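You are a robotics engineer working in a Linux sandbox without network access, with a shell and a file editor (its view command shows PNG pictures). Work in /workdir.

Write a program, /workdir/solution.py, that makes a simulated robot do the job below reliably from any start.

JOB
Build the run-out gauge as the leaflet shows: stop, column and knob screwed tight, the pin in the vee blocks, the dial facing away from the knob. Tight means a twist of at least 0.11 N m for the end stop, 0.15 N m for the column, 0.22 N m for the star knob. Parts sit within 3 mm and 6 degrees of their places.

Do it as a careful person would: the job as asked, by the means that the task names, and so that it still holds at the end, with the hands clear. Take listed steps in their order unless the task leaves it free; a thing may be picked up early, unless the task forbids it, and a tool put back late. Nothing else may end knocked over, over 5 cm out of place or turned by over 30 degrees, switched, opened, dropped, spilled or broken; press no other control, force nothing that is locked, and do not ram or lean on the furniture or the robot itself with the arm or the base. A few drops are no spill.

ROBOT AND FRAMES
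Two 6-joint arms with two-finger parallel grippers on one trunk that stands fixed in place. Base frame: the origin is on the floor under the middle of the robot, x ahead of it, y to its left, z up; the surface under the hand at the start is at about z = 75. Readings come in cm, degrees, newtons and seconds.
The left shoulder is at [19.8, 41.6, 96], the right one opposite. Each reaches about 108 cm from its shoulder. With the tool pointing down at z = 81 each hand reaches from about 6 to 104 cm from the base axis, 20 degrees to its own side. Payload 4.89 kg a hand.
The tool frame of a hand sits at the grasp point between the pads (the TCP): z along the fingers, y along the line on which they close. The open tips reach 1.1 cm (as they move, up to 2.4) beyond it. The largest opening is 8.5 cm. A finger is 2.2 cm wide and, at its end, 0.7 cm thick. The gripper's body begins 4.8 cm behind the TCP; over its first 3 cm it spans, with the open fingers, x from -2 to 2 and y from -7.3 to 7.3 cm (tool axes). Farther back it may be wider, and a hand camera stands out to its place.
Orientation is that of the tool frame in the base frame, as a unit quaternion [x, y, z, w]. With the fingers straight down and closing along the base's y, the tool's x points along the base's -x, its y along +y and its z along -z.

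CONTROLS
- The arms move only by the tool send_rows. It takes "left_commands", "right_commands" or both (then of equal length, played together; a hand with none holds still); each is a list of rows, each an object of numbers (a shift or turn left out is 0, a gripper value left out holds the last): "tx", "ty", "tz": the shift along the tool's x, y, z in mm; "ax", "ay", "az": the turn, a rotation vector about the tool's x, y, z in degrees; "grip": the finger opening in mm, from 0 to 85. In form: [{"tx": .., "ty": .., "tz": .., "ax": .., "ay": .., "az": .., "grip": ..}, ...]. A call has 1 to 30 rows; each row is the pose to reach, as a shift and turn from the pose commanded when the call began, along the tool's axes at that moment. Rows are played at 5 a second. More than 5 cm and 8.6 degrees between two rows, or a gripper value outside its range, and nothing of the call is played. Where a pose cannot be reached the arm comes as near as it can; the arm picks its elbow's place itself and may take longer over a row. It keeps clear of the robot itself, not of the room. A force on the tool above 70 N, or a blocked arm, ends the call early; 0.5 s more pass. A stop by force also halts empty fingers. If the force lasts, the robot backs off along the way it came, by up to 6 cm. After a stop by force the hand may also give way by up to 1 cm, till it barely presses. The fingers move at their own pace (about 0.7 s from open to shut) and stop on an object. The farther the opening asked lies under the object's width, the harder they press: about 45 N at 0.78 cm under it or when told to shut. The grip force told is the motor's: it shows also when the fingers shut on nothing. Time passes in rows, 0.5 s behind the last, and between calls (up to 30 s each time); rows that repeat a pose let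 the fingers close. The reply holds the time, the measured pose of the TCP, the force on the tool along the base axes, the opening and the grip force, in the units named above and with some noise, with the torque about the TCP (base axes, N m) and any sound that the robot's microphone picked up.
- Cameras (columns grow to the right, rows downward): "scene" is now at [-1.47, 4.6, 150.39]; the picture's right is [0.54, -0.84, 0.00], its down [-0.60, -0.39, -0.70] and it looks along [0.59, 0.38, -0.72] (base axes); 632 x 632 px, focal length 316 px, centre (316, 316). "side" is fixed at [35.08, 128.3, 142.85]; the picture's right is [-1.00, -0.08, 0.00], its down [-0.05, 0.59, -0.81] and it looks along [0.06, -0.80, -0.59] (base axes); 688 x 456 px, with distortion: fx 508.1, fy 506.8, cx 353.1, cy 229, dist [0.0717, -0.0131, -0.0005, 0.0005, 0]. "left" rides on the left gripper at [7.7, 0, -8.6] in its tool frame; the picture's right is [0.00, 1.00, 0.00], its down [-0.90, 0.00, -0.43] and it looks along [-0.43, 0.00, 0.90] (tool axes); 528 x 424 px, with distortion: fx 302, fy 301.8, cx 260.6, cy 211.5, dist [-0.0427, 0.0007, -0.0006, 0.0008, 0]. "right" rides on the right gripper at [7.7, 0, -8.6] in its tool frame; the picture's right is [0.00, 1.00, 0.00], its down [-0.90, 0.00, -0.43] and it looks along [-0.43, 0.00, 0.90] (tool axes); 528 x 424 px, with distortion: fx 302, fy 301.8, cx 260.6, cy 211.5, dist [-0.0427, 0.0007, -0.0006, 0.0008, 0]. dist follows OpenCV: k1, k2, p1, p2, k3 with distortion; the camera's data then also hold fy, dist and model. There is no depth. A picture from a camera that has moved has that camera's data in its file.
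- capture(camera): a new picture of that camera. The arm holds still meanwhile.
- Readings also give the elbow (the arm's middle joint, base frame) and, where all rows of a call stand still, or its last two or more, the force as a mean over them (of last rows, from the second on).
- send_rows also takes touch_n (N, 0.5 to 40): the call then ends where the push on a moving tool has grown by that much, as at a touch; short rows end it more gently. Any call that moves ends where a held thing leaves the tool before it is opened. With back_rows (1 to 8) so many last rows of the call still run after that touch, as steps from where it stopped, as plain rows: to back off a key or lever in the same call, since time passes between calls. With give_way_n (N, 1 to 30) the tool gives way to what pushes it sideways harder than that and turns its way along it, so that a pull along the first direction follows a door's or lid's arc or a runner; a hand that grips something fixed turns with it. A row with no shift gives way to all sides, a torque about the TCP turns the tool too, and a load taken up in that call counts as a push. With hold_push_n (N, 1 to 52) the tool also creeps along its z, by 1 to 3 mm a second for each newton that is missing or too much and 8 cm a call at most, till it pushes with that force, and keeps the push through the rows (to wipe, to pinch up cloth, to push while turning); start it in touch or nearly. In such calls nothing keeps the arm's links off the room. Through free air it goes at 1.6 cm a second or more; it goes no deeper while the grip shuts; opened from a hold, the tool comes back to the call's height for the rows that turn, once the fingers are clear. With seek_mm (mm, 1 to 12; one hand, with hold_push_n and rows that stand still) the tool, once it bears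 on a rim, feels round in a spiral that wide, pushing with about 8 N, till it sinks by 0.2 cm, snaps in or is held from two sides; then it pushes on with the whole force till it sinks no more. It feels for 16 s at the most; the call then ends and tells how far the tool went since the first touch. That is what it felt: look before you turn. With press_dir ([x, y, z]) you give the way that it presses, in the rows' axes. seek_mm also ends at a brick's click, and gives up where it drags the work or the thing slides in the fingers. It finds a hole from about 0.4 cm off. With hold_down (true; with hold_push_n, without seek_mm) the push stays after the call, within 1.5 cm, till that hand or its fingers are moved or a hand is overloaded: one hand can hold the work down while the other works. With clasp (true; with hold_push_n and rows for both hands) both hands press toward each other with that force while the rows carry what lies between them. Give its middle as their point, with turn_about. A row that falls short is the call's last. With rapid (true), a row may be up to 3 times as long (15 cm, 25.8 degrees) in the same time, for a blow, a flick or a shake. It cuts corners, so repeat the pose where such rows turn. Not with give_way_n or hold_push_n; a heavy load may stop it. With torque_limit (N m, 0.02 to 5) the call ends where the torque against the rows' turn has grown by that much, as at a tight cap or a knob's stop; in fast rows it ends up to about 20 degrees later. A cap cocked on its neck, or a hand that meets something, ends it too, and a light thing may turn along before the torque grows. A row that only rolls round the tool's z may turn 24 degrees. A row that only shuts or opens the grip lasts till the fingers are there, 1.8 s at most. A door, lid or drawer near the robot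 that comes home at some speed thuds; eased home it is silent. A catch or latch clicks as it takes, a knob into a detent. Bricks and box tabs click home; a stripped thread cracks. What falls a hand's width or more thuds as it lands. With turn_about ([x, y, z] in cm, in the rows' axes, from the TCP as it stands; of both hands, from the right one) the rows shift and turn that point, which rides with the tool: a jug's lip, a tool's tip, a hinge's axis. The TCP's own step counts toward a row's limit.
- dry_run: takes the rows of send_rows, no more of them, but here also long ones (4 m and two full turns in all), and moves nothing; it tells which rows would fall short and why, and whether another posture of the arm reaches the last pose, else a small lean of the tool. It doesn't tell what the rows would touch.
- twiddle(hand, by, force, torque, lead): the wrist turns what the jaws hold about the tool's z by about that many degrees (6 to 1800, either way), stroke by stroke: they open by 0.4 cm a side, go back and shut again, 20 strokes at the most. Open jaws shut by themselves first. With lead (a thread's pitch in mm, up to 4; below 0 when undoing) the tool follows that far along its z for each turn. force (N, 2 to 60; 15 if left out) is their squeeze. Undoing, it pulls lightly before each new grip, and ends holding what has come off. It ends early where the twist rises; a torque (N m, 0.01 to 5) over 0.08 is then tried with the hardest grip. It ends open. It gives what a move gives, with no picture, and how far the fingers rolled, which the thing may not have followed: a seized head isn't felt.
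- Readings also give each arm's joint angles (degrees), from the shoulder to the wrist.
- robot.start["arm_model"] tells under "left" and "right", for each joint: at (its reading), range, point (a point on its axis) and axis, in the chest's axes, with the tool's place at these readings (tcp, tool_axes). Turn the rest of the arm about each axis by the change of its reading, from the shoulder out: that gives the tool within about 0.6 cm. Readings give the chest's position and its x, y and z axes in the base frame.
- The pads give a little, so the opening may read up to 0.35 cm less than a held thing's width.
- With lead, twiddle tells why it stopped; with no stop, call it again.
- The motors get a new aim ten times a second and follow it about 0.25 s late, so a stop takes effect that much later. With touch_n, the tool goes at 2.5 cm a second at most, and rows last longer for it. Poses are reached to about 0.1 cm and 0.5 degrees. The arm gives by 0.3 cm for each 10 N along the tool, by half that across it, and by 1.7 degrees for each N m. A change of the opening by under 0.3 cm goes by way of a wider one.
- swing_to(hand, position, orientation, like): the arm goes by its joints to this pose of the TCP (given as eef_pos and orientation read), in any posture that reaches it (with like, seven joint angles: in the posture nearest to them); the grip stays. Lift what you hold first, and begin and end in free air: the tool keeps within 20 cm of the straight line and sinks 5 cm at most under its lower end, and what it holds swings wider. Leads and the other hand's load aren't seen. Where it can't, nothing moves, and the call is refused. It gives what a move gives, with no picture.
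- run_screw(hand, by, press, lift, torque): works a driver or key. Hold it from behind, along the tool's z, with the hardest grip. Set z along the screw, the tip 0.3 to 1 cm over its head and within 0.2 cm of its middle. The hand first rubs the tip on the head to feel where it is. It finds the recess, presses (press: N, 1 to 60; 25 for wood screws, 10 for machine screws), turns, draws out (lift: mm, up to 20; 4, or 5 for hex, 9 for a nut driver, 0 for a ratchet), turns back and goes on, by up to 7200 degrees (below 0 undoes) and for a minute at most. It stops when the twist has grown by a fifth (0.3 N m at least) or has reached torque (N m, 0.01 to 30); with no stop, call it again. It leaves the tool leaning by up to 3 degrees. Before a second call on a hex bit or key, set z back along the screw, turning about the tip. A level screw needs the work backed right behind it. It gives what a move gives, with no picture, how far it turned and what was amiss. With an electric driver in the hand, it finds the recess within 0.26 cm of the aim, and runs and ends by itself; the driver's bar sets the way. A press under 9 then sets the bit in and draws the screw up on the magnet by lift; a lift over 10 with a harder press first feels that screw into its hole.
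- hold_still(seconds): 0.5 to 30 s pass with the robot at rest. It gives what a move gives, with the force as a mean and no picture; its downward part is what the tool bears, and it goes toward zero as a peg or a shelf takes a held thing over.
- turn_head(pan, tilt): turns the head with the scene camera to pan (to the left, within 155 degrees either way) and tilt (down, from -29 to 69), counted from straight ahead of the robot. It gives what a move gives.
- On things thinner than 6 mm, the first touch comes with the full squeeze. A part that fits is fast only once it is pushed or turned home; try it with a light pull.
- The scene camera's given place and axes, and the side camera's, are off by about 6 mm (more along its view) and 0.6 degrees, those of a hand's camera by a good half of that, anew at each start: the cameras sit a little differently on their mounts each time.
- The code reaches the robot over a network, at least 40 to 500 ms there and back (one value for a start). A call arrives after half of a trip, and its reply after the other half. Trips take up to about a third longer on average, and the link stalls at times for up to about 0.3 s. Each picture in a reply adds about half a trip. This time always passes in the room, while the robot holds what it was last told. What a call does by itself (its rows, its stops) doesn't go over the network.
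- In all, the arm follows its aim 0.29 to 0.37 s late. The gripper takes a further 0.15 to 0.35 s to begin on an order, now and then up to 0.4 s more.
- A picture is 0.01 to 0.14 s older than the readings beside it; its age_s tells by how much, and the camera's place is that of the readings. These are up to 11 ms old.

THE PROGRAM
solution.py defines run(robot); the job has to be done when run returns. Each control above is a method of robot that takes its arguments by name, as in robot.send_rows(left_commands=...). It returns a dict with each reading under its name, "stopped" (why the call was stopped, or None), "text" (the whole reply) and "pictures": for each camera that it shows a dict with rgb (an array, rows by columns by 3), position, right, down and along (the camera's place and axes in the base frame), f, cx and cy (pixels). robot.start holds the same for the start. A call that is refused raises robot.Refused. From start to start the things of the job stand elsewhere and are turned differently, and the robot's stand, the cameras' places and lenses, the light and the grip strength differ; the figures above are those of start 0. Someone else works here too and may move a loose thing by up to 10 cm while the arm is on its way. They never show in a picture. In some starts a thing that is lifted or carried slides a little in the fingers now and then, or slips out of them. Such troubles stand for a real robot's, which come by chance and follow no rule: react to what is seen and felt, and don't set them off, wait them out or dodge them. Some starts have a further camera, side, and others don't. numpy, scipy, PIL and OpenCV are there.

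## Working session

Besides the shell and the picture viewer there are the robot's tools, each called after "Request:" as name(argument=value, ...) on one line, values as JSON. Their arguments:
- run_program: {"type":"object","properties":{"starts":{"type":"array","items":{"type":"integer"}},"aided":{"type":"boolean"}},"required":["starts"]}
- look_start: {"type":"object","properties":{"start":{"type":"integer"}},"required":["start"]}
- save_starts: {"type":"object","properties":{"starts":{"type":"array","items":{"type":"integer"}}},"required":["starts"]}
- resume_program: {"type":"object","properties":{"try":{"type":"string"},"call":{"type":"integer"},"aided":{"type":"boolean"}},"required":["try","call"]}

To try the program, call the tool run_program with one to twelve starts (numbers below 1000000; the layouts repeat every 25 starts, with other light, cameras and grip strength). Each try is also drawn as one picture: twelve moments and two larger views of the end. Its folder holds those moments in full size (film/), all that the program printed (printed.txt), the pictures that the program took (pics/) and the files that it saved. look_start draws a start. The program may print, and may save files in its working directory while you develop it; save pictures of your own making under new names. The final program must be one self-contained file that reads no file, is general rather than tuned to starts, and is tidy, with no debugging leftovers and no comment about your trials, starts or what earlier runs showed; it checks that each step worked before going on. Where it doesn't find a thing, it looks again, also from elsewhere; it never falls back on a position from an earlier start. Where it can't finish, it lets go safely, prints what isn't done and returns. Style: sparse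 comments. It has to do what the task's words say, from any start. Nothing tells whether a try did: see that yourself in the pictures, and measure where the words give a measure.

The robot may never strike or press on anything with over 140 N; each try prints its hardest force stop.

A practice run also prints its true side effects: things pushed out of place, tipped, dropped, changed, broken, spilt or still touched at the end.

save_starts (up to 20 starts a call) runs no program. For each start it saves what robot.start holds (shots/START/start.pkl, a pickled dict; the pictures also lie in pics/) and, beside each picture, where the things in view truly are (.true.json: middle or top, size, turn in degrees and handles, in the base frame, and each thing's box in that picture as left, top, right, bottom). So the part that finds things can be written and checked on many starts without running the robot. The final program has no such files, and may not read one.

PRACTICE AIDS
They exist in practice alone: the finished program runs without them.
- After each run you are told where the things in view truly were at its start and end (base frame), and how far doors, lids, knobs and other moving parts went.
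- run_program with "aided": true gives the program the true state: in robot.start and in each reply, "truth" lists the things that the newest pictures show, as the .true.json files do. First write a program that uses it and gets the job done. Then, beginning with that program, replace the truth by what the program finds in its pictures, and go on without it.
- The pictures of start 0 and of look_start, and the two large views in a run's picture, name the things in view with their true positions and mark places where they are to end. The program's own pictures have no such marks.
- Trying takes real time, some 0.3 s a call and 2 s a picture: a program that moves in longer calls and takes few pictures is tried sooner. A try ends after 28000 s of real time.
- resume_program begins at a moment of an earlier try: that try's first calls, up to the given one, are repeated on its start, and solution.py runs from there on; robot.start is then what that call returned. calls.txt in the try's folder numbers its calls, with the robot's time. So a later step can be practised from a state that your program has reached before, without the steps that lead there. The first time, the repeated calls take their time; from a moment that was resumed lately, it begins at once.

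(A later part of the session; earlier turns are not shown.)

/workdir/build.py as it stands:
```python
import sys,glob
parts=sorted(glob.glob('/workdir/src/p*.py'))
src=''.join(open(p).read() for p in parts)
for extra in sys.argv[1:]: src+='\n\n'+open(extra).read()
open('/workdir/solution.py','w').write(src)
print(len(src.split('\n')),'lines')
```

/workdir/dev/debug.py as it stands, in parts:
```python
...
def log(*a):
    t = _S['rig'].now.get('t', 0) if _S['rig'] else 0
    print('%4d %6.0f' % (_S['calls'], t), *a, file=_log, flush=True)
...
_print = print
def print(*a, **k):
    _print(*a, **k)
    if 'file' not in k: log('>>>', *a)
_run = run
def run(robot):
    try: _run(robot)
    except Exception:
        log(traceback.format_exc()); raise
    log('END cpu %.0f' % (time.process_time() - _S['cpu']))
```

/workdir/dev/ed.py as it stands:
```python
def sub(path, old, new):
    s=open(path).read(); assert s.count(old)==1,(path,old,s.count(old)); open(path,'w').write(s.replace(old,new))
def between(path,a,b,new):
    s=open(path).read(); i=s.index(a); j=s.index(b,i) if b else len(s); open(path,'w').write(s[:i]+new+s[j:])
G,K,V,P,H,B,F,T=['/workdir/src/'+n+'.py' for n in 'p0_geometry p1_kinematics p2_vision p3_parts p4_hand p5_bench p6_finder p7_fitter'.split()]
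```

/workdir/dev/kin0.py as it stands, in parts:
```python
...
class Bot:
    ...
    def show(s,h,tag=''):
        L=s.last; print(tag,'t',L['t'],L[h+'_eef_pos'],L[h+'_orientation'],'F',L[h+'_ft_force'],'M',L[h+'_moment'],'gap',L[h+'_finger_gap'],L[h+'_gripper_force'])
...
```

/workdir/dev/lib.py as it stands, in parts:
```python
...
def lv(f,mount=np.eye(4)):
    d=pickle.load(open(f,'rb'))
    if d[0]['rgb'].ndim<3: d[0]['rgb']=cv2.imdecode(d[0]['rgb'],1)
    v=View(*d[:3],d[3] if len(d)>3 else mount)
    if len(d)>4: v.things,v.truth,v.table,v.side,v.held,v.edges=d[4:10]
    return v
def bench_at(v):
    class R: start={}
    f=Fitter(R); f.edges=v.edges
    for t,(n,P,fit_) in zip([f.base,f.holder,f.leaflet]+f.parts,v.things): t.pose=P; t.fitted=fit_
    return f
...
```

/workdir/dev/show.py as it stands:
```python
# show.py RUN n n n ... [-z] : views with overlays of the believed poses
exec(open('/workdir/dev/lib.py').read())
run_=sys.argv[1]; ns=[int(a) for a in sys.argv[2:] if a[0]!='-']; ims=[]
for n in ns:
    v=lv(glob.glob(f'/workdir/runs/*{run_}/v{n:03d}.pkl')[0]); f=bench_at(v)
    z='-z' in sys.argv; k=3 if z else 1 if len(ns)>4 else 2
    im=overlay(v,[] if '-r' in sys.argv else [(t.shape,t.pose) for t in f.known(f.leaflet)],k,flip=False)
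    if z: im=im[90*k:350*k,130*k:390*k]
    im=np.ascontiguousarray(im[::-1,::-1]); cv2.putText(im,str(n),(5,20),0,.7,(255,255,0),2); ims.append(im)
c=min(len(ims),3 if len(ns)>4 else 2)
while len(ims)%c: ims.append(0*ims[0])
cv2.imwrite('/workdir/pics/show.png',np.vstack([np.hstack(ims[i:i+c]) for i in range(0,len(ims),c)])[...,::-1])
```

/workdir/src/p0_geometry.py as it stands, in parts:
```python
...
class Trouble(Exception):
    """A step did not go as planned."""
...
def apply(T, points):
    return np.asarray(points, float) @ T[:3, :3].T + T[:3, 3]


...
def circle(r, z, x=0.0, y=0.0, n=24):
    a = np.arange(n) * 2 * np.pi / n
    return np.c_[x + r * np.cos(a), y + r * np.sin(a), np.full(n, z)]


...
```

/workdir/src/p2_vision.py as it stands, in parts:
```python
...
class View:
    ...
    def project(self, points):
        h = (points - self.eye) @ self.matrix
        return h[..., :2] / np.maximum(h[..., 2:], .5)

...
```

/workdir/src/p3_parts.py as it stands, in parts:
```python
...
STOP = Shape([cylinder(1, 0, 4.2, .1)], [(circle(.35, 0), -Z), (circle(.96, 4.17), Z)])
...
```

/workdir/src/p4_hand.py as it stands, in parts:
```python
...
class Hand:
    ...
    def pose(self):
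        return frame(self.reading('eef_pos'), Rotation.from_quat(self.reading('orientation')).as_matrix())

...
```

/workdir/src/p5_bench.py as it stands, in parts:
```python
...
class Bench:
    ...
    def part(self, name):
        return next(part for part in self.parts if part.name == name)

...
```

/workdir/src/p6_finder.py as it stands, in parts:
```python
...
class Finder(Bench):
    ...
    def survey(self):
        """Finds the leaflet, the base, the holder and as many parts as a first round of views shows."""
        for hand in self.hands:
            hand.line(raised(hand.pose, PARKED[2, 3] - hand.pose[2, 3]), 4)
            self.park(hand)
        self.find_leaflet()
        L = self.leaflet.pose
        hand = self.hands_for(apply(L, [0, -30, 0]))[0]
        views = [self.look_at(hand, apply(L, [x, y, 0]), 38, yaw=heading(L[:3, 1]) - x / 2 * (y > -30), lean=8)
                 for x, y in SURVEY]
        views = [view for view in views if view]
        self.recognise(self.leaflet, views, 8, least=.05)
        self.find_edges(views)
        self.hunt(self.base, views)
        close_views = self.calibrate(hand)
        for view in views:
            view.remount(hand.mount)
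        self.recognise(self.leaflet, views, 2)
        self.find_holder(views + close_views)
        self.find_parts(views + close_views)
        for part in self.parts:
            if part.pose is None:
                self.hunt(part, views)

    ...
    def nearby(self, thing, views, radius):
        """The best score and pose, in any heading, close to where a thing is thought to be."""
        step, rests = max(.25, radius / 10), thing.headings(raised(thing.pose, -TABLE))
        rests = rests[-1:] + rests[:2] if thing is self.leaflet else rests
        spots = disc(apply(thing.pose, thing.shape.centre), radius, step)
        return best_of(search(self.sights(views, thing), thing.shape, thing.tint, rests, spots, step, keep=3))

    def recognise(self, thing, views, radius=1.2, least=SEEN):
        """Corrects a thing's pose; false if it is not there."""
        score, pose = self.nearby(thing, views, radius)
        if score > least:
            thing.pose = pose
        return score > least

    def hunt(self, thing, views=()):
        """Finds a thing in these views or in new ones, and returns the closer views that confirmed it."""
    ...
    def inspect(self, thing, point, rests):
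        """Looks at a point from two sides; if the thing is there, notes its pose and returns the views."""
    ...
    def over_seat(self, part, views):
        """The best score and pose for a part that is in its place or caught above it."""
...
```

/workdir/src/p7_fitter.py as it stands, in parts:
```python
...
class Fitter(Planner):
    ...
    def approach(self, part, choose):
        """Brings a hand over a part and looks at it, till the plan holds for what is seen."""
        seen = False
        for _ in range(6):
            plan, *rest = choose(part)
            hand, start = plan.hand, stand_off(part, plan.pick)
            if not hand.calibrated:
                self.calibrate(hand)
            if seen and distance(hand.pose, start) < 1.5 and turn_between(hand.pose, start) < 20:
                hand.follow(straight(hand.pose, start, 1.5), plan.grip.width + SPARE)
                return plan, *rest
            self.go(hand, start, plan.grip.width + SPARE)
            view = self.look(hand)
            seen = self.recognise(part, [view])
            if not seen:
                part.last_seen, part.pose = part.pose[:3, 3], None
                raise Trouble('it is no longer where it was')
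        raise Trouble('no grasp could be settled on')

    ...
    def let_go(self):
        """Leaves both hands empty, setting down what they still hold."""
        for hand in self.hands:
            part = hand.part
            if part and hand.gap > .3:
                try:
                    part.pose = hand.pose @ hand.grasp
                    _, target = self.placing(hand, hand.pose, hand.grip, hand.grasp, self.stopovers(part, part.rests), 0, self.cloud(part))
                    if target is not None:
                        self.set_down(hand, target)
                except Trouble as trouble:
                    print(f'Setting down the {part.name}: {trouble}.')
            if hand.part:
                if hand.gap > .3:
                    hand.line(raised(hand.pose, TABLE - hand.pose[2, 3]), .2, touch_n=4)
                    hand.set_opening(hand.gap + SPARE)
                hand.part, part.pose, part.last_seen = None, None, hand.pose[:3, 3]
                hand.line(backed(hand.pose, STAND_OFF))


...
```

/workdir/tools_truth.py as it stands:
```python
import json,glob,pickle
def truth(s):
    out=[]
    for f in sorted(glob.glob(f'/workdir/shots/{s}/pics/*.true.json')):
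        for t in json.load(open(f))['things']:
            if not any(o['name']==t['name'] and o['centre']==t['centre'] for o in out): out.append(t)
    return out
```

```bash
cd /workdir && python3 - <<'E'
exec(open('dev/ed.py').read())
sub(T,"""                if part.pose is None:
                    self.hunt(part)""","""                if part.pose is None or part.last_seen is not None:
                    self.hunt(part)""")
sub(T,"""                part.last_seen, part.pose = part.pose[:3, 3], None
                raise Trouble('it is no longer""","""                part.last_seen = part.pose[:3, 3]
                raise Trouble('it is no longer""")
sub(T,"""            part.last_seen, part.pose = part.pose[:3, 3], None
            raise Trouble('it did not""","""            part.last_seen = part.pose[:3, 3]
            raise Trouble('it did not""")
sub(F,"""        thing.pose = pose
        return views
""","""        thing.pose, thing.last_seen = pose, None
        return views
""")
sub(T,"if part and hand.gap > .3:","if part and hand.gap > .35:")
E
python3 build.py dev/debug.py; cat > dev/t_x.py <<'E'
exec(open('/workdir/dev/lib.py').read())
# offline smoke test of inspect
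R='012_start2'
V=[lv(f'runs/{R}/v{n:03d}.pkl') for n in (22,23)]; f=bench_at(V[0]); p=f.parts[0]; p.pose=None
it=iter(V); f.look_anyhow=lambda *a,**k: next(it)
t=time.time(); print(bool(f.inspect(p,np.array([80,3,78.5]),p.rests)),p.pose[:3,3],p.pose[2,2],time.time()-t, f.over_seat(p,V)[0])
E
python3 dev/t_x.py
```

```text
1746 lines
True [77.96  4.1  77.88] 1.0 2.044966220855713 0.6362788789508343
```

Request:
run_program(starts=[0,1,2,4,5,7], aided=true)

```text
start 0: the program ran to its end; ended at 578 s after 283 calls; force stops 0; side effects: none; picture: runs/013_start0/film.png
truly, at the start (base frame, cm): gauge base middle [46.0, 48.6, 76.8], turned 65.0 degrees; vee block middle [35.5, 67.7, 77.1], turned 8.0 degrees; vee block middle [25.9, 65.8, 77.1], turned 16.0 degrees; setting pin middle [40.2, 76.3, 75.6], turned 8.0 degrees; guide rod middle [51.8, 28.9, 79.6], turned -79.0 degrees; thick spacer middle [29.5, 52.4, 75.7], turned 40.0 degrees; thin spacer middle [61.1, 11.8, 75.5], turned -73.0 degrees; gauge arm middle [53.5, 76.4, 75.6], turned 150.0 degrees; washer middle [52.7, 24.2, 80.4], turned -79.0 degrees; stem bush middle [68.5, 9.0, 76.0], turned 22.0 degrees; dial indicator middle [47.9, 8.0, 75.8], turned -77.0 degrees; end stop middle [31.0, 68.9, 77.1], turned 72.0 degrees; column middle [30.8, 31.6, 79.1], turned 16.0 degrees; star knob middle [42.8, 30.2, 76.3], turned -166.0 degrees; parts holder middle [52.8, 23.5, 77.6], turned -79.0 degrees
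truly, at the end (base frame, cm): gauge base middle [46.0, 48.6, 76.8], turned 65.0 degrees; vee block middle [35.5, 67.7, 77.1], turned 8.0 degrees; vee block middle [25.9, 65.8, 77.1], turned 16.0 degrees; setting pin middle [40.2, 76.3, 75.6], turned 8.0 degrees; guide rod middle [51.8, 28.9, 79.6], turned -79.0 degrees; thick spacer middle [29.5, 52.4, 75.7], turned 40.0 degrees; thin spacer middle [61.1, 11.8, 75.5], turned -73.0 degrees; gauge arm middle [53.5, 76.4, 75.6], turned 150.0 degrees; washer middle [52.7, 24.2, 80.4], turned -79.0 degrees; stem bush middle [68.5, 9.0, 76.0], turned 22.0 degrees; dial indicator middle [47.9, 8.0, 75.8], turned -77.0 degrees; end stop middle [54.1, 60.8, 76.0], turned 150.0 degrees; column middle [30.8, 31.6, 79.1], turned 16.0 degrees; star knob middle [42.8, 30.2, 76.3], turned -166.0 degrees; leaflet middle [70.6, 42.2, 88.3], turned -92.0 degrees; parts holder middle [52.8, 23.5, 77.6], turned -79.0 degrees
With the end stop: stopped in row 12 (left hand): the held thing left the tool; the commanded pose is now the measured one.
With the end stop: it is no longer held right.
With the end stop: the base was not found again.
With the end stop: the base was not found again.
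With the end stop: the base was not found again.
With the end stop: the base was not found again.
With the end stop: the base was not found again.
With the end stop: the base was not found again.
With the end stop: the base was not found again.
With the end stop: the base was not found again.
Stopped: the end stop could not be fitted.
Not done: end stop, column, guide rod, vee block, vee block, setting pin, thick spacer, thin spacer, gauge arm, washer, star knob, stem bush, dial indicator

start 1: the program crashed; ended at 506 s after 134 calls; force stops 0; side effects: none; picture: runs/013_start1/film.png
truly, at the start (base frame, cm): gauge base middle [39.7, 34.5, 76.8], turned -115.0 degrees; vee block middle [48.6, 68.1, 77.1], turned 31.0 degrees; vee block middle [36.8, 66.7, 77.1], turned 24.0 degrees; setting pin middle [43.6, 71.6, 75.6], turned -34.0 degrees; guide rod middle [54.6, 15.3, 79.6], turned -93.0 degrees; thick spacer middle [31.9, 18.6, 75.7], turned -5.0 degrees; thin spacer middle [61.1, -0.2, 75.5], turned 11.0 degrees; gauge arm middle [62.9, 55.8, 75.6], turned 56.0 degrees; washer middle [54.4, 10.5, 80.4], turned -93.0 degrees; stem bush middle [57.4, 22.2, 76.0], turned 36.0 degrees; dial indicator middle [42.2, 9.7, 75.8], turned 81.0 degrees; end stop middle [33.6, 51.3, 77.1], turned 111.0 degrees; column middle [55.4, 34.0, 79.1], turned -35.0 degrees; star knob middle [30.3, 12.9, 76.3], turned -134.0 degrees; parts holder middle [54.4, 9.8, 77.6], turned -93.0 degrees; leaflet middle [72.1, 27.7, 88.3], turned -91.0 degrees
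truly, at the end (base frame, cm): gauge base middle [39.7, 34.5, 76.8], turned -115.0 degrees; vee block middle [48.6, 68.1, 77.1], turned 31.0 degrees; vee block middle [36.8, 66.7, 77.1], turned 24.0 degrees; setting pin middle [43.6, 71.6, 75.6], turned -34.0 degrees; guide rod middle [54.6, 15.3, 79.6], turned -93.0 degrees; thick spacer middle [31.9, 18.6, 75.7], turned -5.0 degrees; thin spacer middle [61.1, -0.2, 75.5], turned 11.0 degrees; gauge arm middle [62.9, 55.8, 75.6], turned 56.0 degrees; washer middle [54.4, 10.5, 80.4], turned -93.0 degrees; stem bush middle [57.4, 22.2, 76.0], turned 36.0 degrees; dial indicator middle [42.2, 9.7, 75.8], turned 81.0 degrees; end stop middle [36.8, 39.7, 79.6], turned 94.0 degrees; column middle [41.2, 33.8, 81.7], turned -23.0 degrees; star knob middle [30.3, 12.9, 76.3], turned -134.0 degrees; parts holder middle [54.4, 9.8, 77.6], turned -93.0 degrees; leaflet middle [72.1, 27.7, 88.3], turned -91.0 degrees
The end stop is in place.
The column is in place.
With the guide rod: it is no longer where it was.
Traceback (most recent call last):
  File "solution.py", line 1742, in run
    try: _run(robot)
         ~~~~^^^^^^^
  File "solution.py", line 1664, in run
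    fitter.build()
    ~~~~~~~~~~~~^^
  File "solution.py", line 1374, in build
    self.fit_part(part)
    ~~~~~~~~~~~~~^^^^^^
  File "solution.py", line 1684, in new
    r = old(self, *a, **k)
  File "solution.py", line 1382, in fit_part
    self.hunt(part)
    ~~~~~~~~~^^^^^^
  File "solution.py", line 1187, in hunt
    if thing.last_seen is not None and (closer := self.inspect(thing, origin, rests)):
                                                  ~~~~~~~~~~~~^^^^^^^^^^^^^^^^^^^^^^
  File "solution.py", line 1684, in new
    r = old(self, *a, **k)
  File "solution.py", line 1209, in inspect
    found = [self.sweep(thing, views, spots[level_gap(spots, point) < (11 if large else 5)], step, rests)]
             ~~~~~~~~~~^^^^^^^^^^^^^^^^^^^^^^^^^^^^^^^^^^^^^^^^^^^^^^^^^^^^^^^^^^^^^^^^^^^^^^^^^^^^^^^^^^
  File "solution.py", line 1685, in new
    if after: after(self, c, r, *a, **k)
              ~~~~~^^^^^^^^^^^^^^^^^^^^^
  File "solution.py", line 1715, in <lambda>
    _wrap(Finder, 'sweep', None, lambda s, c, r, thing, views, *a: log('  sweep', thing.name, getattr(views[0], 'n', 0), '%.2f' % r[0], _p(r[1])))
                                                                                                      ~~~~~^^^
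IndexError: list index out of range

start 2: the program crashed; ended at 680 s after 196 calls; force stops 0; side effects: none; picture: runs/013_start2/film.png
truly, at the start (base frame, cm): gauge base middle [75.0, 9.2, 76.8], turned 65.0 degrees; vee block middle [68.7, 25.3, 77.1], turned -64.0 degrees; vee block middle [78.3, 38.1, 77.1], turned -20.0 degrees; setting pin middle [82.8, 29.9, 75.6], turned -63.0 degrees; guide rod middle [55.8, -15.0, 79.6], turned -124.0 degrees; thick spacer middle [49.3, 3.3, 75.7], turned 60.0 degrees; thin spacer middle [39.7, 7.1, 75.5], turned -100.0 degrees; gauge arm middle [91.6, 21.2, 75.6], turned 92.0 degrees; washer middle [53.1, -19.0, 80.4], turned -124.0 degrees; stem bush middle [59.0, 6.2, 76.0], turned 32.0 degrees; dial indicator middle [61.4, -2.2, 75.8], turned -90.0 degrees; end stop middle [61.1, 30.1, 77.1], turned -58.0 degrees; column middle [60.4, 22.2, 79.1], turned -31.0 degrees; star knob middle [64.8, -11.3, 76.3], turned -59.0 degrees; parts holder middle [52.7, -19.6, 77.6], turned -124.0 degrees; leaflet middle [92.8, -10.8, 88.3], turned -122.0 degrees
truly, at the end (base frame, cm): gauge base middle [75.0, 9.2, 76.8], turned 65.0 degrees; vee block middle [68.7, 25.3, 77.1], turned -64.0 degrees; vee block middle [78.3, 38.1, 77.1], turned -20.0 degrees; setting pin middle [82.8, 29.9, 75.6], turned -63.0 degrees; guide rod middle [55.8, -15.0, 79.6], turned -124.0 degrees; thick spacer middle [49.3, 3.3, 75.7], turned 60.0 degrees; thin spacer middle [39.7, 7.1, 75.5], turned -100.0 degrees; gauge arm middle [91.6, 21.2, 75.6], turned 92.0 degrees; washer middle [53.1, -19.0, 80.4], turned -124.0 degrees; stem bush middle [59.0, 6.2, 76.0], turned 32.0 degrees; dial indicator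 middle [61.4, -2.2, 75.8], turned -90.0 degrees; end stop middle [77.9, 4.0, 79.6], turned -81.0 degrees; column middle [73.5, 10.0, 81.7], turned -40.0 degrees; star knob middle [64.8, -11.3, 76.3], turned -59.0 degrees; parts holder middle [52.7, -19.6, 77.6], turned -124.0 degrees; leaflet middle [92.8, -10.8, 88.3], turned -122.0 degrees
The end stop is in place.
The column is in place.
With the guide rod: it is no longer where it was.
Traceback (most recent call last):
  File "solution.py", line 1742, in run
    try: _run(robot)
         ~~~~^^^^^^^
  File "solution.py", line 1664, in run
    fitter.build()
    ~~~~~~~~~~~~^^
  File "solution.py", line 1374, in build
    self.fit_part(part)
    ~~~~~~~~~~~~~^^^^^^
  File "solution.py", line 1684, in new
    r = old(self, *a, **k)
  File "solution.py", line 1382, in fit_part
    self.hunt(part)
    ~~~~~~~~~^^^^^^
  File "solution.py", line 1187, in hunt
    if thing.last_seen is not None and (closer := self.inspect(thing, origin, rests)):
                                                  ~~~~~~~~~~~~^^^^^^^^^^^^^^^^^^^^^^
  File "solution.py", line 1684, in new
    r = old(self, *a, **k)
  File "solution.py", line 1209, in inspect
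    found = [self.sweep(thing, views, spots[level_gap(spots, point) < (11 if large else 5)], step, rests)]
             ~~~~~~~~~~^^^^^^^^^^^^^^^^^^^^^^^^^^^^^^^^^^^^^^^^^^^^^^^^^^^^^^^^^^^^^^^^^^^^^^^^^^^^^^^^^^
  File "solution.py", line 1685, in new
    if after: after(self, c, r, *a, **k)
              ~~~~~^^^^^^^^^^^^^^^^^^^^^
  File "solution.py", line 1715, in <lambda>
    _wrap(Finder, 'sweep', None, lambda s, c, r, thing, views, *a: log('  sweep', thing.name, getattr(views[0], 'n', 0), '%.2f' % r[0], _p(r[1])))
                                                                                                      ~~~~~^^^
IndexError: list index out of range

start 4: the program crashed; ended at 538 s after 145 calls; force stops 0; side effects: none; picture: runs/013_start4/film.png
truly, at the start (base frame, cm): gauge base middle [39.7, 46.4, 76.8], turned -95.0 degrees; vee block middle [35.7, 78.7, 77.1], turned 9.0 degrees; vee block middle [23.5, 75.8, 77.1], turned 0.0 degrees; setting pin middle [45.3, 75.2, 75.6], turned -16.0 degrees; guide rod middle [45.2, 25.5, 79.6], turned -85.0 degrees; thick spacer middle [28.6, 26.5, 75.7], turned 72.0 degrees; thin spacer middle [60.9, 24.8, 75.5], turned -33.0 degrees; gauge arm middle [59.3, 75.8, 75.6], turned -119.0 degrees; washer middle [45.6, 20.7, 80.4], turned -85.0 degrees; stem bush middle [55.5, 27.9, 76.0], turned -77.0 degrees; dial indicator middle [29.7, 18.5, 75.8], turned 118.0 degrees; end stop middle [26.3, 57.1, 77.1], turned 155.0 degrees; column middle [47.8, 64.1, 79.1], turned 12.0 degrees; star knob middle [26.0, 47.4, 76.3], turned 17.0 degrees; parts holder middle [45.6, 20.1, 77.6], turned -85.0 degrees; outer plate middle [51.0, 107.4, 77.0], turned 0.0 degrees
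truly, at the end (base frame, cm): gauge base middle [39.7, 46.4, 76.8], turned -95.0 degrees; vee block middle [35.7, 78.7, 77.1], turned 9.0 degrees; vee block middle [23.5, 75.8, 77.1], turned 0.0 degrees; setting pin middle [45.3, 75.2, 75.6], turned -16.0 degrees; guide rod middle [45.2, 25.5, 79.6], turned -85.0 degrees; thick spacer middle [28.6, 26.5, 75.7], turned 72.0 degrees; thin spacer middle [60.9, 24.8, 75.5], turned -33.0 degrees; gauge arm middle [59.3, 75.8, 75.6], turned -119.0 degrees; washer middle [45.6, 20.7, 80.4], turned -85.0 degrees; stem bush middle [55.5, 27.9, 76.0], turned -77.0 degrees; dial indicator middle [29.7, 18.5, 75.8], turned 118.0 degrees; end stop middle [35.3, 50.3, 79.6], turned 136.0 degrees; column middle [41.4, 46.3, 81.7], turned -5.0 degrees; star knob middle [26.0, 47.4, 76.3], turned 17.0 degrees; parts holder middle [45.6, 20.1, 77.6], turned -85.0 degrees; leaflet middle [74.3, 45.0, 88.3], turned -88.0 degrees
The end stop is in place.
The column is in place.
With the guide rod: it is no longer where it was.
Traceback (most recent call last):
  File "solution.py", line 1742, in run
    try: _run(robot)
         ~~~~^^^^^^^
  File "solution.py", line 1664, in run
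    fitter.build()
    ~~~~~~~~~~~~^^
  File "solution.py", line 1374, in build
    self.fit_part(part)
    ~~~~~~~~~~~~~^^^^^^
  File "solution.py", line 1684, in new
    r = old(self, *a, **k)
  File "solution.py", line 1382, in fit_part
    self.hunt(part)
    ~~~~~~~~~^^^^^^
  File "solution.py", line 1187, in hunt
    if thing.last_seen is not None and (closer := self.inspect(thing, origin, rests)):
                                                  ~~~~~~~~~~~~^^^^^^^^^^^^^^^^^^^^^^
  File "solution.py", line 1684, in new
    r = old(self, *a, **k)
  File "solution.py", line 1209, in inspect
    found = [self.sweep(thing, views, spots[level_gap(spots, point) < (11 if large else 5)], step, rests)]
             ~~~~~~~~~~^^^^^^^^^^^^^^^^^^^^^^^^^^^^^^^^^^^^^^^^^^^^^^^^^^^^^^^^^^^^^^^^^^^^^^^^^^^^^^^^^^
  File "solution.py", line 1685, in new
    if after: after(self, c, r, *a, **k)
              ~~~~~^^^^^^^^^^^^^^^^^^^^^
  File "solution.py", line 1715, in <lambda>
    _wrap(Finder, 'sweep', None, lambda s, c, r, thing, views, *a: log('  sweep', thing.name, getattr(views[0], 'n', 0), '%.2f' % r[0], _p(r[1])))
                                                                                                      ~~~~~^^^
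IndexError: list index out of range

start 5: the program crashed; ended at 513 s after 137 calls; force stops 0; side effects: none; picture: runs/013_start5/film.png
truly, at the start (base frame, cm): gauge base middle [58.6, 8.3, 76.8], turned -51.0 degrees; vee block middle [47.8, 24.5, 77.1], turned 2.0 degrees; vee block middle [42.2, 17.4, 77.1], turned -21.0 degrees; setting pin middle [52.4, 27.9, 75.6], turned 22.0 degrees; guide rod middle [58.7, -19.8, 79.6], turned -59.0 degrees; thick spacer middle [55.1, -6.9, 75.7], turned -60.0 degrees; thin spacer middle [36.9, -23.5, 75.5], turned 10.0 degrees; gauge arm middle [64.1, 36.7, 75.6], turned 165.0 degrees; washer middle [61.1, -24.0, 80.4], turned -59.0 degrees; stem bush middle [41.8, 2.7, 76.0], turned 128.0 degrees; dial indicator middle [45.9, -18.7, 75.8], turned -8.0 degrees; end stop middle [36.4, 6.2, 77.1], turned 112.0 degrees; column middle [36.7, 19.8, 79.1], turned 88.0 degrees; star knob middle [45.4, -30.1, 76.3], turned 129.0 degrees; outer plate middle [66.0, 57.4, 77.0], turned 0.0 degrees; parts holder middle [61.5, -24.6, 77.6], turned -59.0 degrees
truly, at the end (base frame, cm): gauge base middle [58.6, 8.3, 76.8], turned -51.0 degrees; vee block middle [47.8, 24.5, 77.1], turned 2.0 degrees; vee block middle [42.2, 17.4, 77.1], turned -21.0 degrees; setting pin middle [52.4, 27.9, 75.6], turned 22.0 degrees; guide rod middle [58.7, -19.8, 79.6], turned -59.0 degrees; thick spacer middle [55.1, -6.9, 75.7], turned -60.0 degrees; thin spacer middle [36.9, -23.5, 75.5], turned 10.0 degrees; gauge arm middle [64.1, 36.7, 75.6], turned 165.0 degrees; washer middle [61.1, -24.0, 80.4], turned -59.0 degrees; stem bush middle [41.8, 2.7, 76.0], turned 128.0 degrees; dial indicator middle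 [45.9, -18.7, 75.8], turned -8.0 degrees; end stop middle [52.7, 8.0, 79.6], turned 119.0 degrees; column middle [60.0, 9.4, 81.7], turned 71.0 degrees; star knob middle [45.4, -30.1, 76.3], turned 129.0 degrees; parts holder middle [61.5, -24.6, 77.6], turned -59.0 degrees; leaflet middle [88.5, 7.4, 88.3], turned -107.0 degrees
The end stop is in place.
The column is in place.
With the guide rod: it is no longer where it was.
Traceback (most recent call last):
  File "solution.py", line 1742, in run
    try: _run(robot)
         ~~~~^^^^^^^
  File "solution.py", line 1664, in run
    fitter.build()
    ~~~~~~~~~~~~^^
  File "solution.py", line 1374, in build
    self.fit_part(part)
    ~~~~~~~~~~~~~^^^^^^
  File "solution.py", line 1684, in new
    r = old(self, *a, **k)
  File "solution.py", line 1382, in fit_part
    self.hunt(part)
    ~~~~~~~~~^^^^^^
  File "solution.py", line 1187, in hunt
    if thing.last_seen is not None and (closer := self.inspect(thing, origin, rests)):
                                                  ~~~~~~~~~~~~^^^^^^^^^^^^^^^^^^^^^^
  File "solution.py", line 1684, in new
    r = old(self, *a, **k)
  File "solution.py", line 1209, in inspect
    found = [self.sweep(thing, views, spots[level_gap(spots, point) < (11 if large else 5)], step, rests)]
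             ~~~~~~~~~~^^^^^^^^^^^^^^^^^^^^^^^^^^^^^^^^^^^^^^^^^^^^^^^^^^^^^^^^^^^^^^^^^^^^^^^^^^^^^^^^^^
  File "solution.py", line 1685, in new
    if after: after(self, c, r, *a, **k)
              ~~~~~^^^^^^^^^^^^^^^^^^^^^
  File "solution.py", line 1715, in <lambda>
    _wrap(Finder, 'sweep', None, lambda s, c, r, thing, views, *a: log('  sweep', thing.name, getattr(views[0], 'n', 0), '%.2f' % r[0], _p(r[1])))
                                                                                                      ~~~~~^^^
IndexError: list index out of range

start 7: the program crashed; ended at 530 s after 118 calls; force stops 0; side effects: none; picture: runs/013_start7/film.png
truly, at the start (base frame, cm): gauge base middle [42.8, 44.7, 76.8], turned -155.0 degrees; vee block middle [29.8, 66.9, 77.1], turned -4.0 degrees; vee block middle [35.1, 79.2, 77.1], turned -25.0 degrees; setting pin middle [37.9, 70.8, 75.6], turned 21.0 degrees; guide rod middle [47.8, 27.5, 79.6], turned -84.0 degrees; thick spacer middle [33.7, 27.3, 75.7], turned -63.0 degrees; thin spacer middle [23.3, 15.4, 75.5], turned -92.0 degrees; gauge arm middle [53.4, 66.7, 75.6], turned 145.0 degrees; washer middle [48.3, 22.7, 80.4], turned -84.0 degrees; stem bush middle [69.1, 30.5, 76.0], turned 100.0 degrees; dial indicator middle [37.0, 16.5, 75.8], turned 42.0 degrees; end stop middle [43.3, 63.3, 77.1], turned -11.0 degrees; column middle [49.8, 79.5, 79.1], turned 119.0 degrees; star knob middle [25.7, 59.6, 76.3], turned 30.0 degrees; parts holder middle [48.4, 22.0, 77.6], turned -84.0 degrees; leaflet middle [73.0, 55.3, 88.3], turned -86.0 degrees
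truly, at the end (base frame, cm): gauge base middle [42.8, 44.7, 76.8], turned -155.0 degrees; vee block middle [29.8, 66.9, 77.1], turned -4.0 degrees; vee block middle [35.1, 79.2, 77.1], turned -25.0 degrees; setting pin middle [37.9, 70.8, 75.6], turned 21.0 degrees; guide rod middle [47.8, 27.5, 79.6], turned -84.0 degrees; thick spacer middle [33.7, 27.3, 75.7], turned -63.0 degrees; thin spacer middle [23.3, 15.4, 75.5], turned -92.0 degrees; gauge arm middle [53.4, 66.7, 75.6], turned 145.0 degrees; washer middle [48.3, 22.7, 80.4], turned -84.0 degrees; stem bush middle [69.1, 30.5, 76.0], turned 100.0 degrees; dial indicator middle [37.0, 16.5, 75.8], turned 42.0 degrees; end stop middle [43.9, 50.6, 79.6], turned -25.0 degrees; column middle [43.5, 43.2, 81.7], turned 99.0 degrees; star knob middle [25.7, 59.6, 76.3], turned 30.0 degrees; parts holder middle [48.4, 22.0, 77.6], turned -84.0 degrees; leaflet middle [73.0, 55.3, 88.3], turned -86.0 degrees
The end stop is in place.
The column is in place.
With the guide rod: it is no longer where it was.
Traceback (most recent call last):
  File "solution.py", line 1742, in run
    try: _run(robot)
         ~~~~^^^^^^^
  File "solution.py", line 1664, in run
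    fitter.build()
    ~~~~~~~~~~~~^^
  File "solution.py", line 1374, in build
    self.fit_part(part)
    ~~~~~~~~~~~~~^^^^^^
  File "solution.py", line 1684, in new
    r = old(self, *a, **k)
  File "solution.py", line 1382, in fit_part
    self.hunt(part)
    ~~~~~~~~~^^^^^^
  File "solution.py", line 1187, in hunt
    if thing.last_seen is not None and (closer := self.inspect(thing, origin, rests)):
                                                  ~~~~~~~~~~~~^^^^^^^^^^^^^^^^^^^^^^
  File "solution.py", line 1684, in new
    r = old(self, *a, **k)
  File "solution.py", line 1209, in inspect
    found = [self.sweep(thing, views, spots[level_gap(spots, point) < (11 if large else 5)], step, rests)]
             ~~~~~~~~~~^^^^^^^^^^^^^^^^^^^^^^^^^^^^^^^^^^^^^^^^^^^^^^^^^^^^^^^^^^^^^^^^^^^^^^^^^^^^^^^^^^
  File "solution.py", line 1685, in new
    if after: after(self, c, r, *a, **k)
              ~~~~~^^^^^^^^^^^^^^^^^^^^^
  File "solution.py", line 1715, in <lambda>
    _wrap(Finder, 'sweep', None, lambda s, c, r, thing, views, *a: log('  sweep', thing.name, getattr(views[0], 'n', 0), '%.2f' % r[0], _p(r[1])))
                                                                                                      ~~~~~^^^
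IndexError: list index out of range
```

```bash
cd /workdir; python3 - <<'E'
exec(open('dev/ed.py').read())
sub('dev/debug.py',"log(traceback.format_exc()); raise","log(traceback.format_exc()); _print('EXCEPTION', traceback.format_exc()[-200:])")
sub('dev/debug.py',"getattr(views[0], 'n', 0)","[getattr(v, 'n', 0) for v in views]")
sub('dev/debug.py',"    _print(*a, **k)\n    if 'file' not in k: log('>>>', *a)","    if 'file' in k or 'ot done' in a[0] or 'is built' in a[0]: _print(*a, **k)\n    if 'file' not in k: log('>>>', *a)")
E
cut -c1-200 runs/013_start0/log.txt | sed -n '/==== PART/,$p' | head -48; echo; grep -h "nearby guide\|twiddle\|rolled" runs/013_start2/log.txt | cut -c1-220; python3 dev/show.py 013_start0 18 19 20 21 22 23 24 25 26
```

```text
  73    166 ==== PART end stop (30.94 68.87 75.00 y1.4 t0.0) seat (48.85 43.39 77.52 y64.9 t0.0) cpu 134
  73    166   plan left grip 0 tilt 0 (30.94 68.87 79.60 y-133.6 t180.0) seat (48.85 43.39 77.52 y-25.1 t0.0)
  76    201   view 23 left (31.05 68.90 86.49 y-133.8 t179.7)
  76    201   nearby end stop r 1.2 score 0.72 (30.94 68.87 75.00 y1.4 t0.0) -> (30.94 68.83 75.00 y4.5 t0.0) TRUE c[31.0, 68.9, 77.1] z[75.0, 79.2] y72 t0 d[-0.06 -0.07  0.  ]
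  76    201   plan left grip 0 tilt 0 (30.94 68.83 79.60 y-130.5 t180.0) seat (48.85 43.39 77.52 y-25.1 t0.0)
  78    206     send_rows {'touch_n': 8} |  | pos [30.98, 68.88, 80.11] F [-0.4, 1.1, 0.3] M [0.02, 0.03, 0.0] gap 3.42
  80    209   took end stop gap 2.03 F [ 0.1 -0.6  0.5] grip 45.6
  82    214     send_rows {} | row 12 (left): the held thing left the tool | pos [41.04, 60.15, 84.67] F [0.3, 0.0, -1.1] M [-0.08, -0.03, -0.02] gap 0.03
  82    214 >>> With the end stop: stopped in row 12 (left hand): the held thing left the tool; the commanded pose is now the measured one.
  86    219   view 24 left (40.60 58.99 93.65 y-112.8 t177.6)
  89    223   view 25 left (39.84 60.44 93.68 y167.7 t177.6)
  89    223   sweep end stop 24 0.56 (37.90 61.64 76.00 y-50.0 t90.0)
  89    223   inspect end stop [41.04 60.15 84.67] True (37.90 61.64 76.00 y-50.0 t90.0)
  89    223   plan left grip 0 tilt 0 (35.91 64.02 77.52 y130.0 t180.0) STOPOVER (55.90 61.75 76.00 y30.0 t90.0)
  92    229   view 26 left (35.92 64.05 84.49 y130.1 t180.0)
  92    229   nearby end stop r 1.2 score 0.56 (37.90 61.64 76.00 y-50.0 t90.0) -> (35.22 64.90 76.00 y129.7 t90.0) TRUE c[36.5, 63.3, 76.0] z[74.6, 77.4] y40 t90 d[ 0.06 -0.01  0.  ]
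  92    229   plan left grip 0 tilt 45 (37.79 61.81 77.60 y129.7 t135.0) seat (48.85 43.39 77.52 y109.9 t0.0)
  95    235   view 27 left (40.90 58.00 82.64 y129.7 t135.1)
  95    235   nearby end stop r 1.2 score 0.59 (35.22 64.90 76.00 y129.7 t90.0) -> (35.26 64.89 76.00 y130.0 t90.0) TRUE c[36.5, 63.3, 76.0] z[74.6, 77.4] y40 t90 d[ 0.11 -0.02  0.  ]
  95    235   plan left grip 0 tilt 45 (37.85 61.81 77.60 y130.0 t135.0) seat (48.85 43.39 77.52 y109.9 t0.0)
  97    241     send_rows {'touch_n': 8} |  | pos [38.18, 61.49, 77.92] F [-0.2, 0.0, 0.0] M [0.01, 0.02, -0.02] gap 3.41
 100    245   took end stop gap 1.97 F [1.2 0.9 1.1] grip 44.9
 104    254   view 28 left (48.27 44.92 84.98 y109.5 t134.8)
 104    254 >>> With the end stop: it is no longer held right.
 105    255     send_rows {} | row 1 (left): the held thing left the tool | pos [48.3, 44.95, 84.98] F [0.4, 0.3, -0.5] M [-0.01, 0.01, 0.01] gap 0.0
 108    261   view 29 left (47.35 44.06 93.67 y-136.0 t177.3)
 111    266   view 30 left (47.23 45.63 93.70 y144.0 t177.8)
 111    266   sweep end stop 29 0.64 (46.19 44.52 78.50 y-37.2 t90.0)
 111    266   over_seat end stop 0.00 (48.80 43.53 77.52 y65.5 t0.0)
 111    266   inspect end stop [48.27 44.92 84.98] True (46.19 44.52 78.50 y-37.2 t90.0)
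 111    266   plan left grip 0 tilt 30 (43.34 46.69 80.25 y142.8 t150.0) seat (48.85 43.39 77.52 y64.9 t0.0)
 114    271   view 31 left (40.52 48.86 86.29 y142.5 t150.2)
 114    271   nearby end stop r 1.2 score 0.68 (46.19 44.52 78.50 y-37.2 t90.0) -> (46.17 44.53 78.50 y-37.7 t90.0) TRUE c[44.5, 45.8, 78.5] z[77.3, 79.6] y53 t90 d[0.   0.02 0.  ]
 114    271   plan left grip 0 tilt 30 (43.33 46.73 80.25 y142.3 t150.0) seat (48.85 43.39 77.52 y64.9 t0.0)
 116    278     send_rows {'touch_n': 8} |  | pos [43.3, 46.91, 80.72] F [-1.1, -0.2, 0.5] M [-0.02, -0.02, -0.02] gap 3.42
 120    283   took end stop gap 1.97 F [ 0.8  0.2 -0.4] grip 44.8
 124    292   view 32 left (49.58 45.03 84.44 y-115.7 t119.9)
 124    292   load [0. 0. 0.] turn 0.0 gap 1.97 score 0.29 TRUE c[48.9, 43.5, 83.0] z[80.9, 85.1] y164 t0 d[-0.04 -0.05 -0.01]
 124    292 >>> With the end stop: the base was not found again.
 127    299   view 33 left (53.25 59.45 79.79 y-120.1 t150.0)
 127    299   load [0. 0. 0.] turn 0.0 gap 1.97 score 0.32 TRUE c[54.0, 60.7, 78.0] z[76.9, 79.2] y150 t90 d[-0.01  0.01  0.06]
 129    304     send_rows {'touch_n': 3.5} | row 8 (left): TOUCH | pos [53.36, 59.41, 77.73] F [-0.6, 0.1, 0.3] M [0.02, -0.02, -0.03] gap 1.97
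 129    304   lowered (55.14 62.49 76.00 y-40.3 t90.0) over goal 1.00
 133    309   view 34 left (51.68 56.42 83.74 y-120.3 t149.7)
 133    309   nearby end stop r 0.5 score 0.70 (55.14 62.49 76.00 y60.0 t90.0) -> (55.11 62.40 76.00 y60.3 t90.0) TRUE c[54.1, 60.7, 76.0] z[74.8, 77.1] y150 t90 d[-0.03 -0.12  0.  ]
 133    309   plan left grip 0 tilt 30 (53.34 59.29 77.75 y-119.7 t150.0) seat (48.85 43.39 77.52 y64.9 t0.0)
 136    313   view 35 left (51.58 56.22 83.85 y-119.7 t149.9)
 136    313   nearby end stop r 1.2 score 0.75 (55.11 62.40 76.00 y60.3 t90.0) -> (55.14 62.44 76.00 y60.2 t90.0) TRUE c[54.1, 60.7, 76.0] z[74.8, 77.1] y150 t90 d[-0.   -0.08  0.  ]

  69    159   nearby guide rod r 0.4 score 0.14 (55.71 -15.06 75.40 y-124.0 t0.0) -> (55.80 -15.02 75.40 y-123.4 t0.0) TRUE c[55.8, -15.0, 79.6] z[75.4, 83.9] y-124 t0 d[-0.   -0.02  0.05]
  69    159   nearby guide rod r 0.4 score 0.00 (49.62 -24.09 75.40 y56.1 t0.0) -> None 
  69    159   nearby guide rod r 0.4 score 0.14 (55.71 -15.06 75.40 y-124.0 t0.0) -> (55.80 -15.02 75.40 y-123.4 t0.0) TRUE c[55.8, -15.0, 79.6] z[75.4, 83.9] y-124 t0 d[-0.   -0.02  0.05]
 164    480     twiddle {'hand': 'left', 'by': 1800, 'lead': 1.0, 'torque': 0.17600000000000002} |  | pos [77.92, 4.04, 82.25] F [0.3, 0.9, 0.1] M [-0.02, -0.02, 0.0] gap 3.06
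 164    480       TEXT fingers rolled: 1060.0 strokes: 7
 165    523     twiddle {'hand': 'left', 'by': 1800, 'lead': 1.0, 'torque': 0.17600000000000002} | the twist at the wrist rose to the torque asked for | pos [77.86, 4.04, 82.19] F [0.0, 0.4, -0.4] M [0.02, 0.0, 0.03] gap
 165    523       TEXT fingers rolled: 362.0 strokes: 5
 188    624     twiddle {'hand': 'left', 'by': 1800, 'lead': 1.25, 'torque': 0.24} |  | pos [73.56, 9.96, 81.68] F [0.7, -0.5, -0.6] M [0.04, 0.01, -0.02] gap 3.77
 188    624       TEXT fingers rolled: 1060.0 strokes: 7
 189    670     twiddle {'hand': 'left', 'by': 1800, 'lead': 1.25, 'torque': 0.24} | the twist at the wrist rose to the torque asked for | pos [73.51, 9.97, 81.63] F [0.4, -0.6, -0.3] M [0.0, -0.02, 0.04] gap 3.77
 189    670       TEXT fingers rolled: 362.0 strokes: 5
 196    680   nearby guide rod r 1.2 score 0.12 (55.71 -15.06 75.40 y-124.0 t0.0) -> (55.84 -14.92 75.40 y-124.2 t0.0) TRUE c[55.8, -15.0, 79.6] z[75.4, 83.9] y-124 t0 d[0.04 0.08 0.05]
```

View /workdir/pics/show.png

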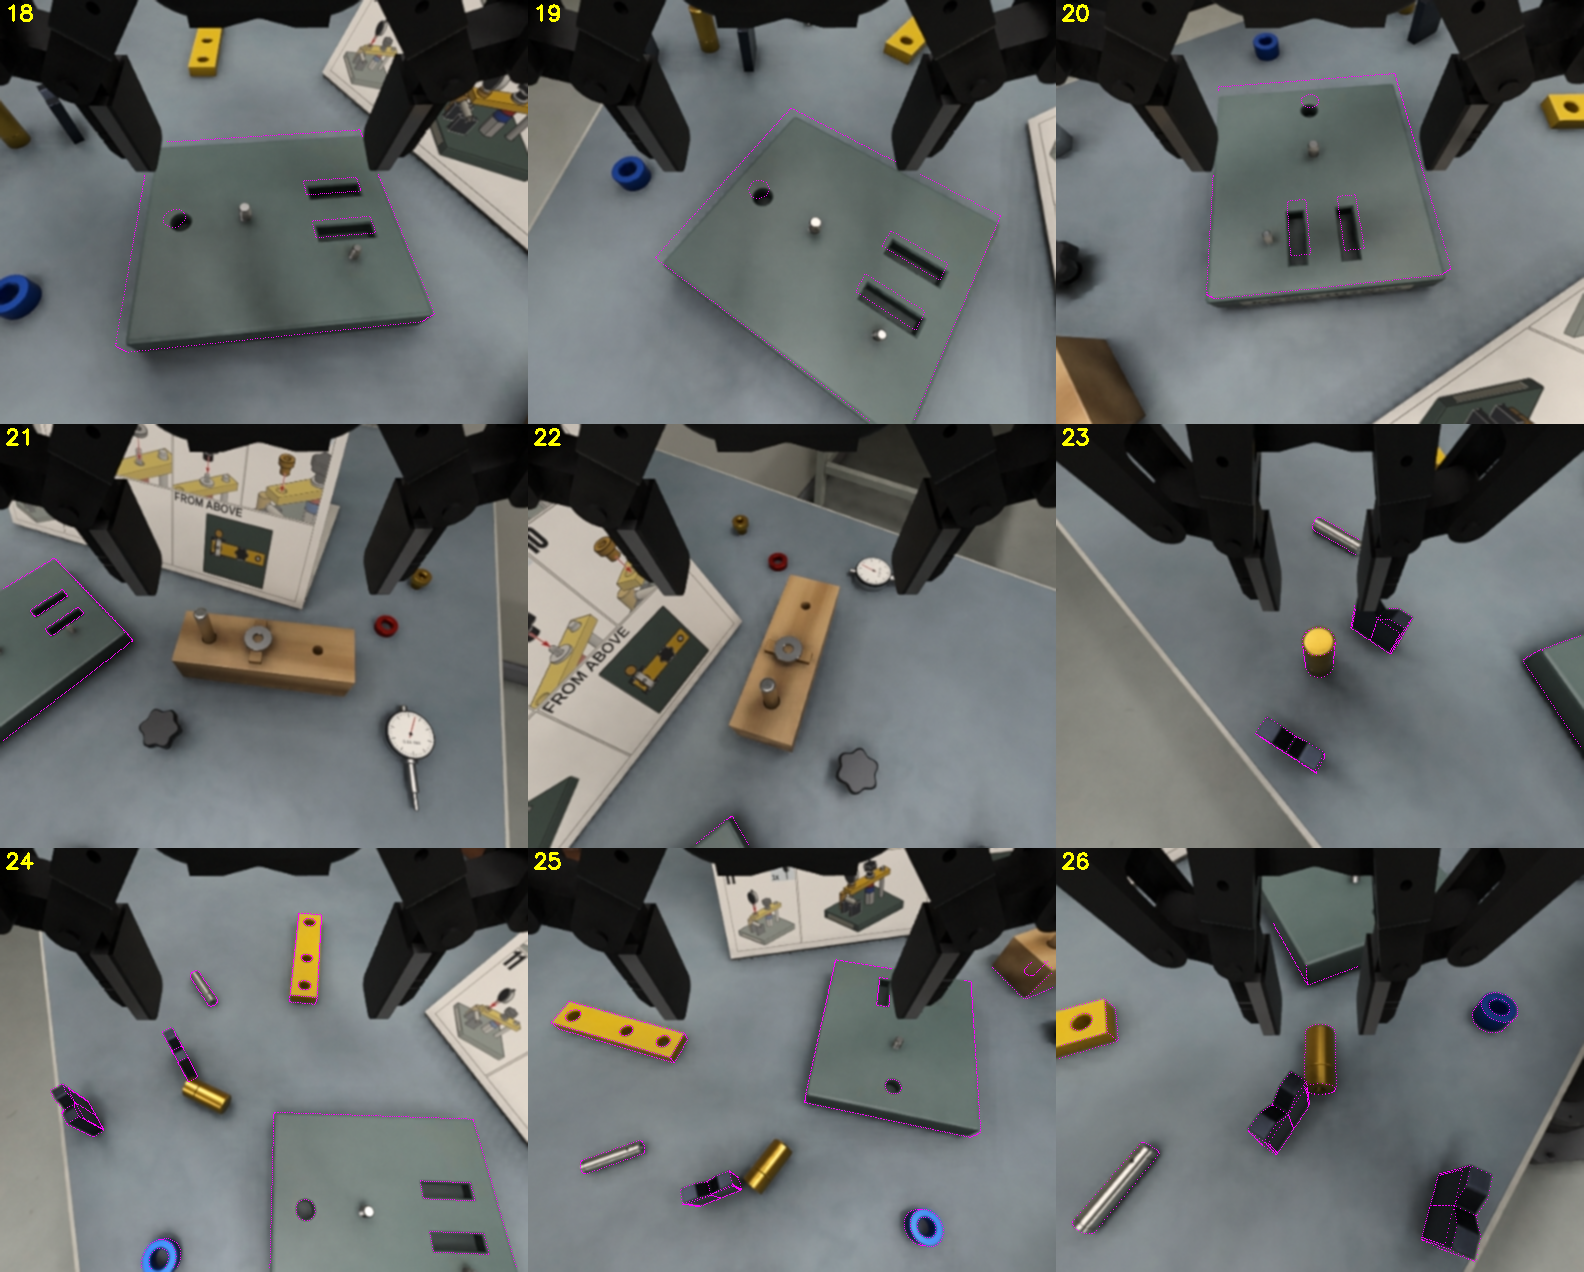

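```bash
cd /workdir && cat > dev/t_x.py <<'E'
exec(open('/workdir/dev/lib.py').read())
ims=[]
for r,n in (('013_start0',26),('013_start0',27),('013_start0',31),('012_start2',17),('013_start0',32),('013_start0',34)):
    v=lv(f'runs/{r}/v{n:03d}.pkl'); f=bench_at(v); p=f.parts[0]
    p.pose=p.pose if n==32 else f.nearby(p,[v],1.2)[1]
    c=v.project(apply(p.pose,STOP.centre)); k=6
    im=cv2.resize(v.rgb.astype(np.uint8),None,fx=k,fy=k,interpolation=cv2.INTER_CUBIC)
    for z in (0,1,2,3,4):
        P=circle(1,z); P=apply(p.pose,P[np.argsort(-(P-[0,0,z])@(apply(inv(p.pose),v.eye)))[:1]]); u=(v.project(P)[0]+.5)*k
        cv2.circle(im,u.astype(int),2,(255,0,255),-1); cv2.putText(im,str(z),u.astype(int)+4,0,.5,(0,255,255))
    c=(c*k).astype(int); ims.append(im[c[1]-250:c[1]+250,c[0]-250:c[0]+250])
cv2.imwrite('pics/show.png',np.vstack([np.hstack(ims[:3]),np.hstack(ims[3:])])[...,::-1])
E
python3 dev/t_x.py
```

```text
(no output)
```

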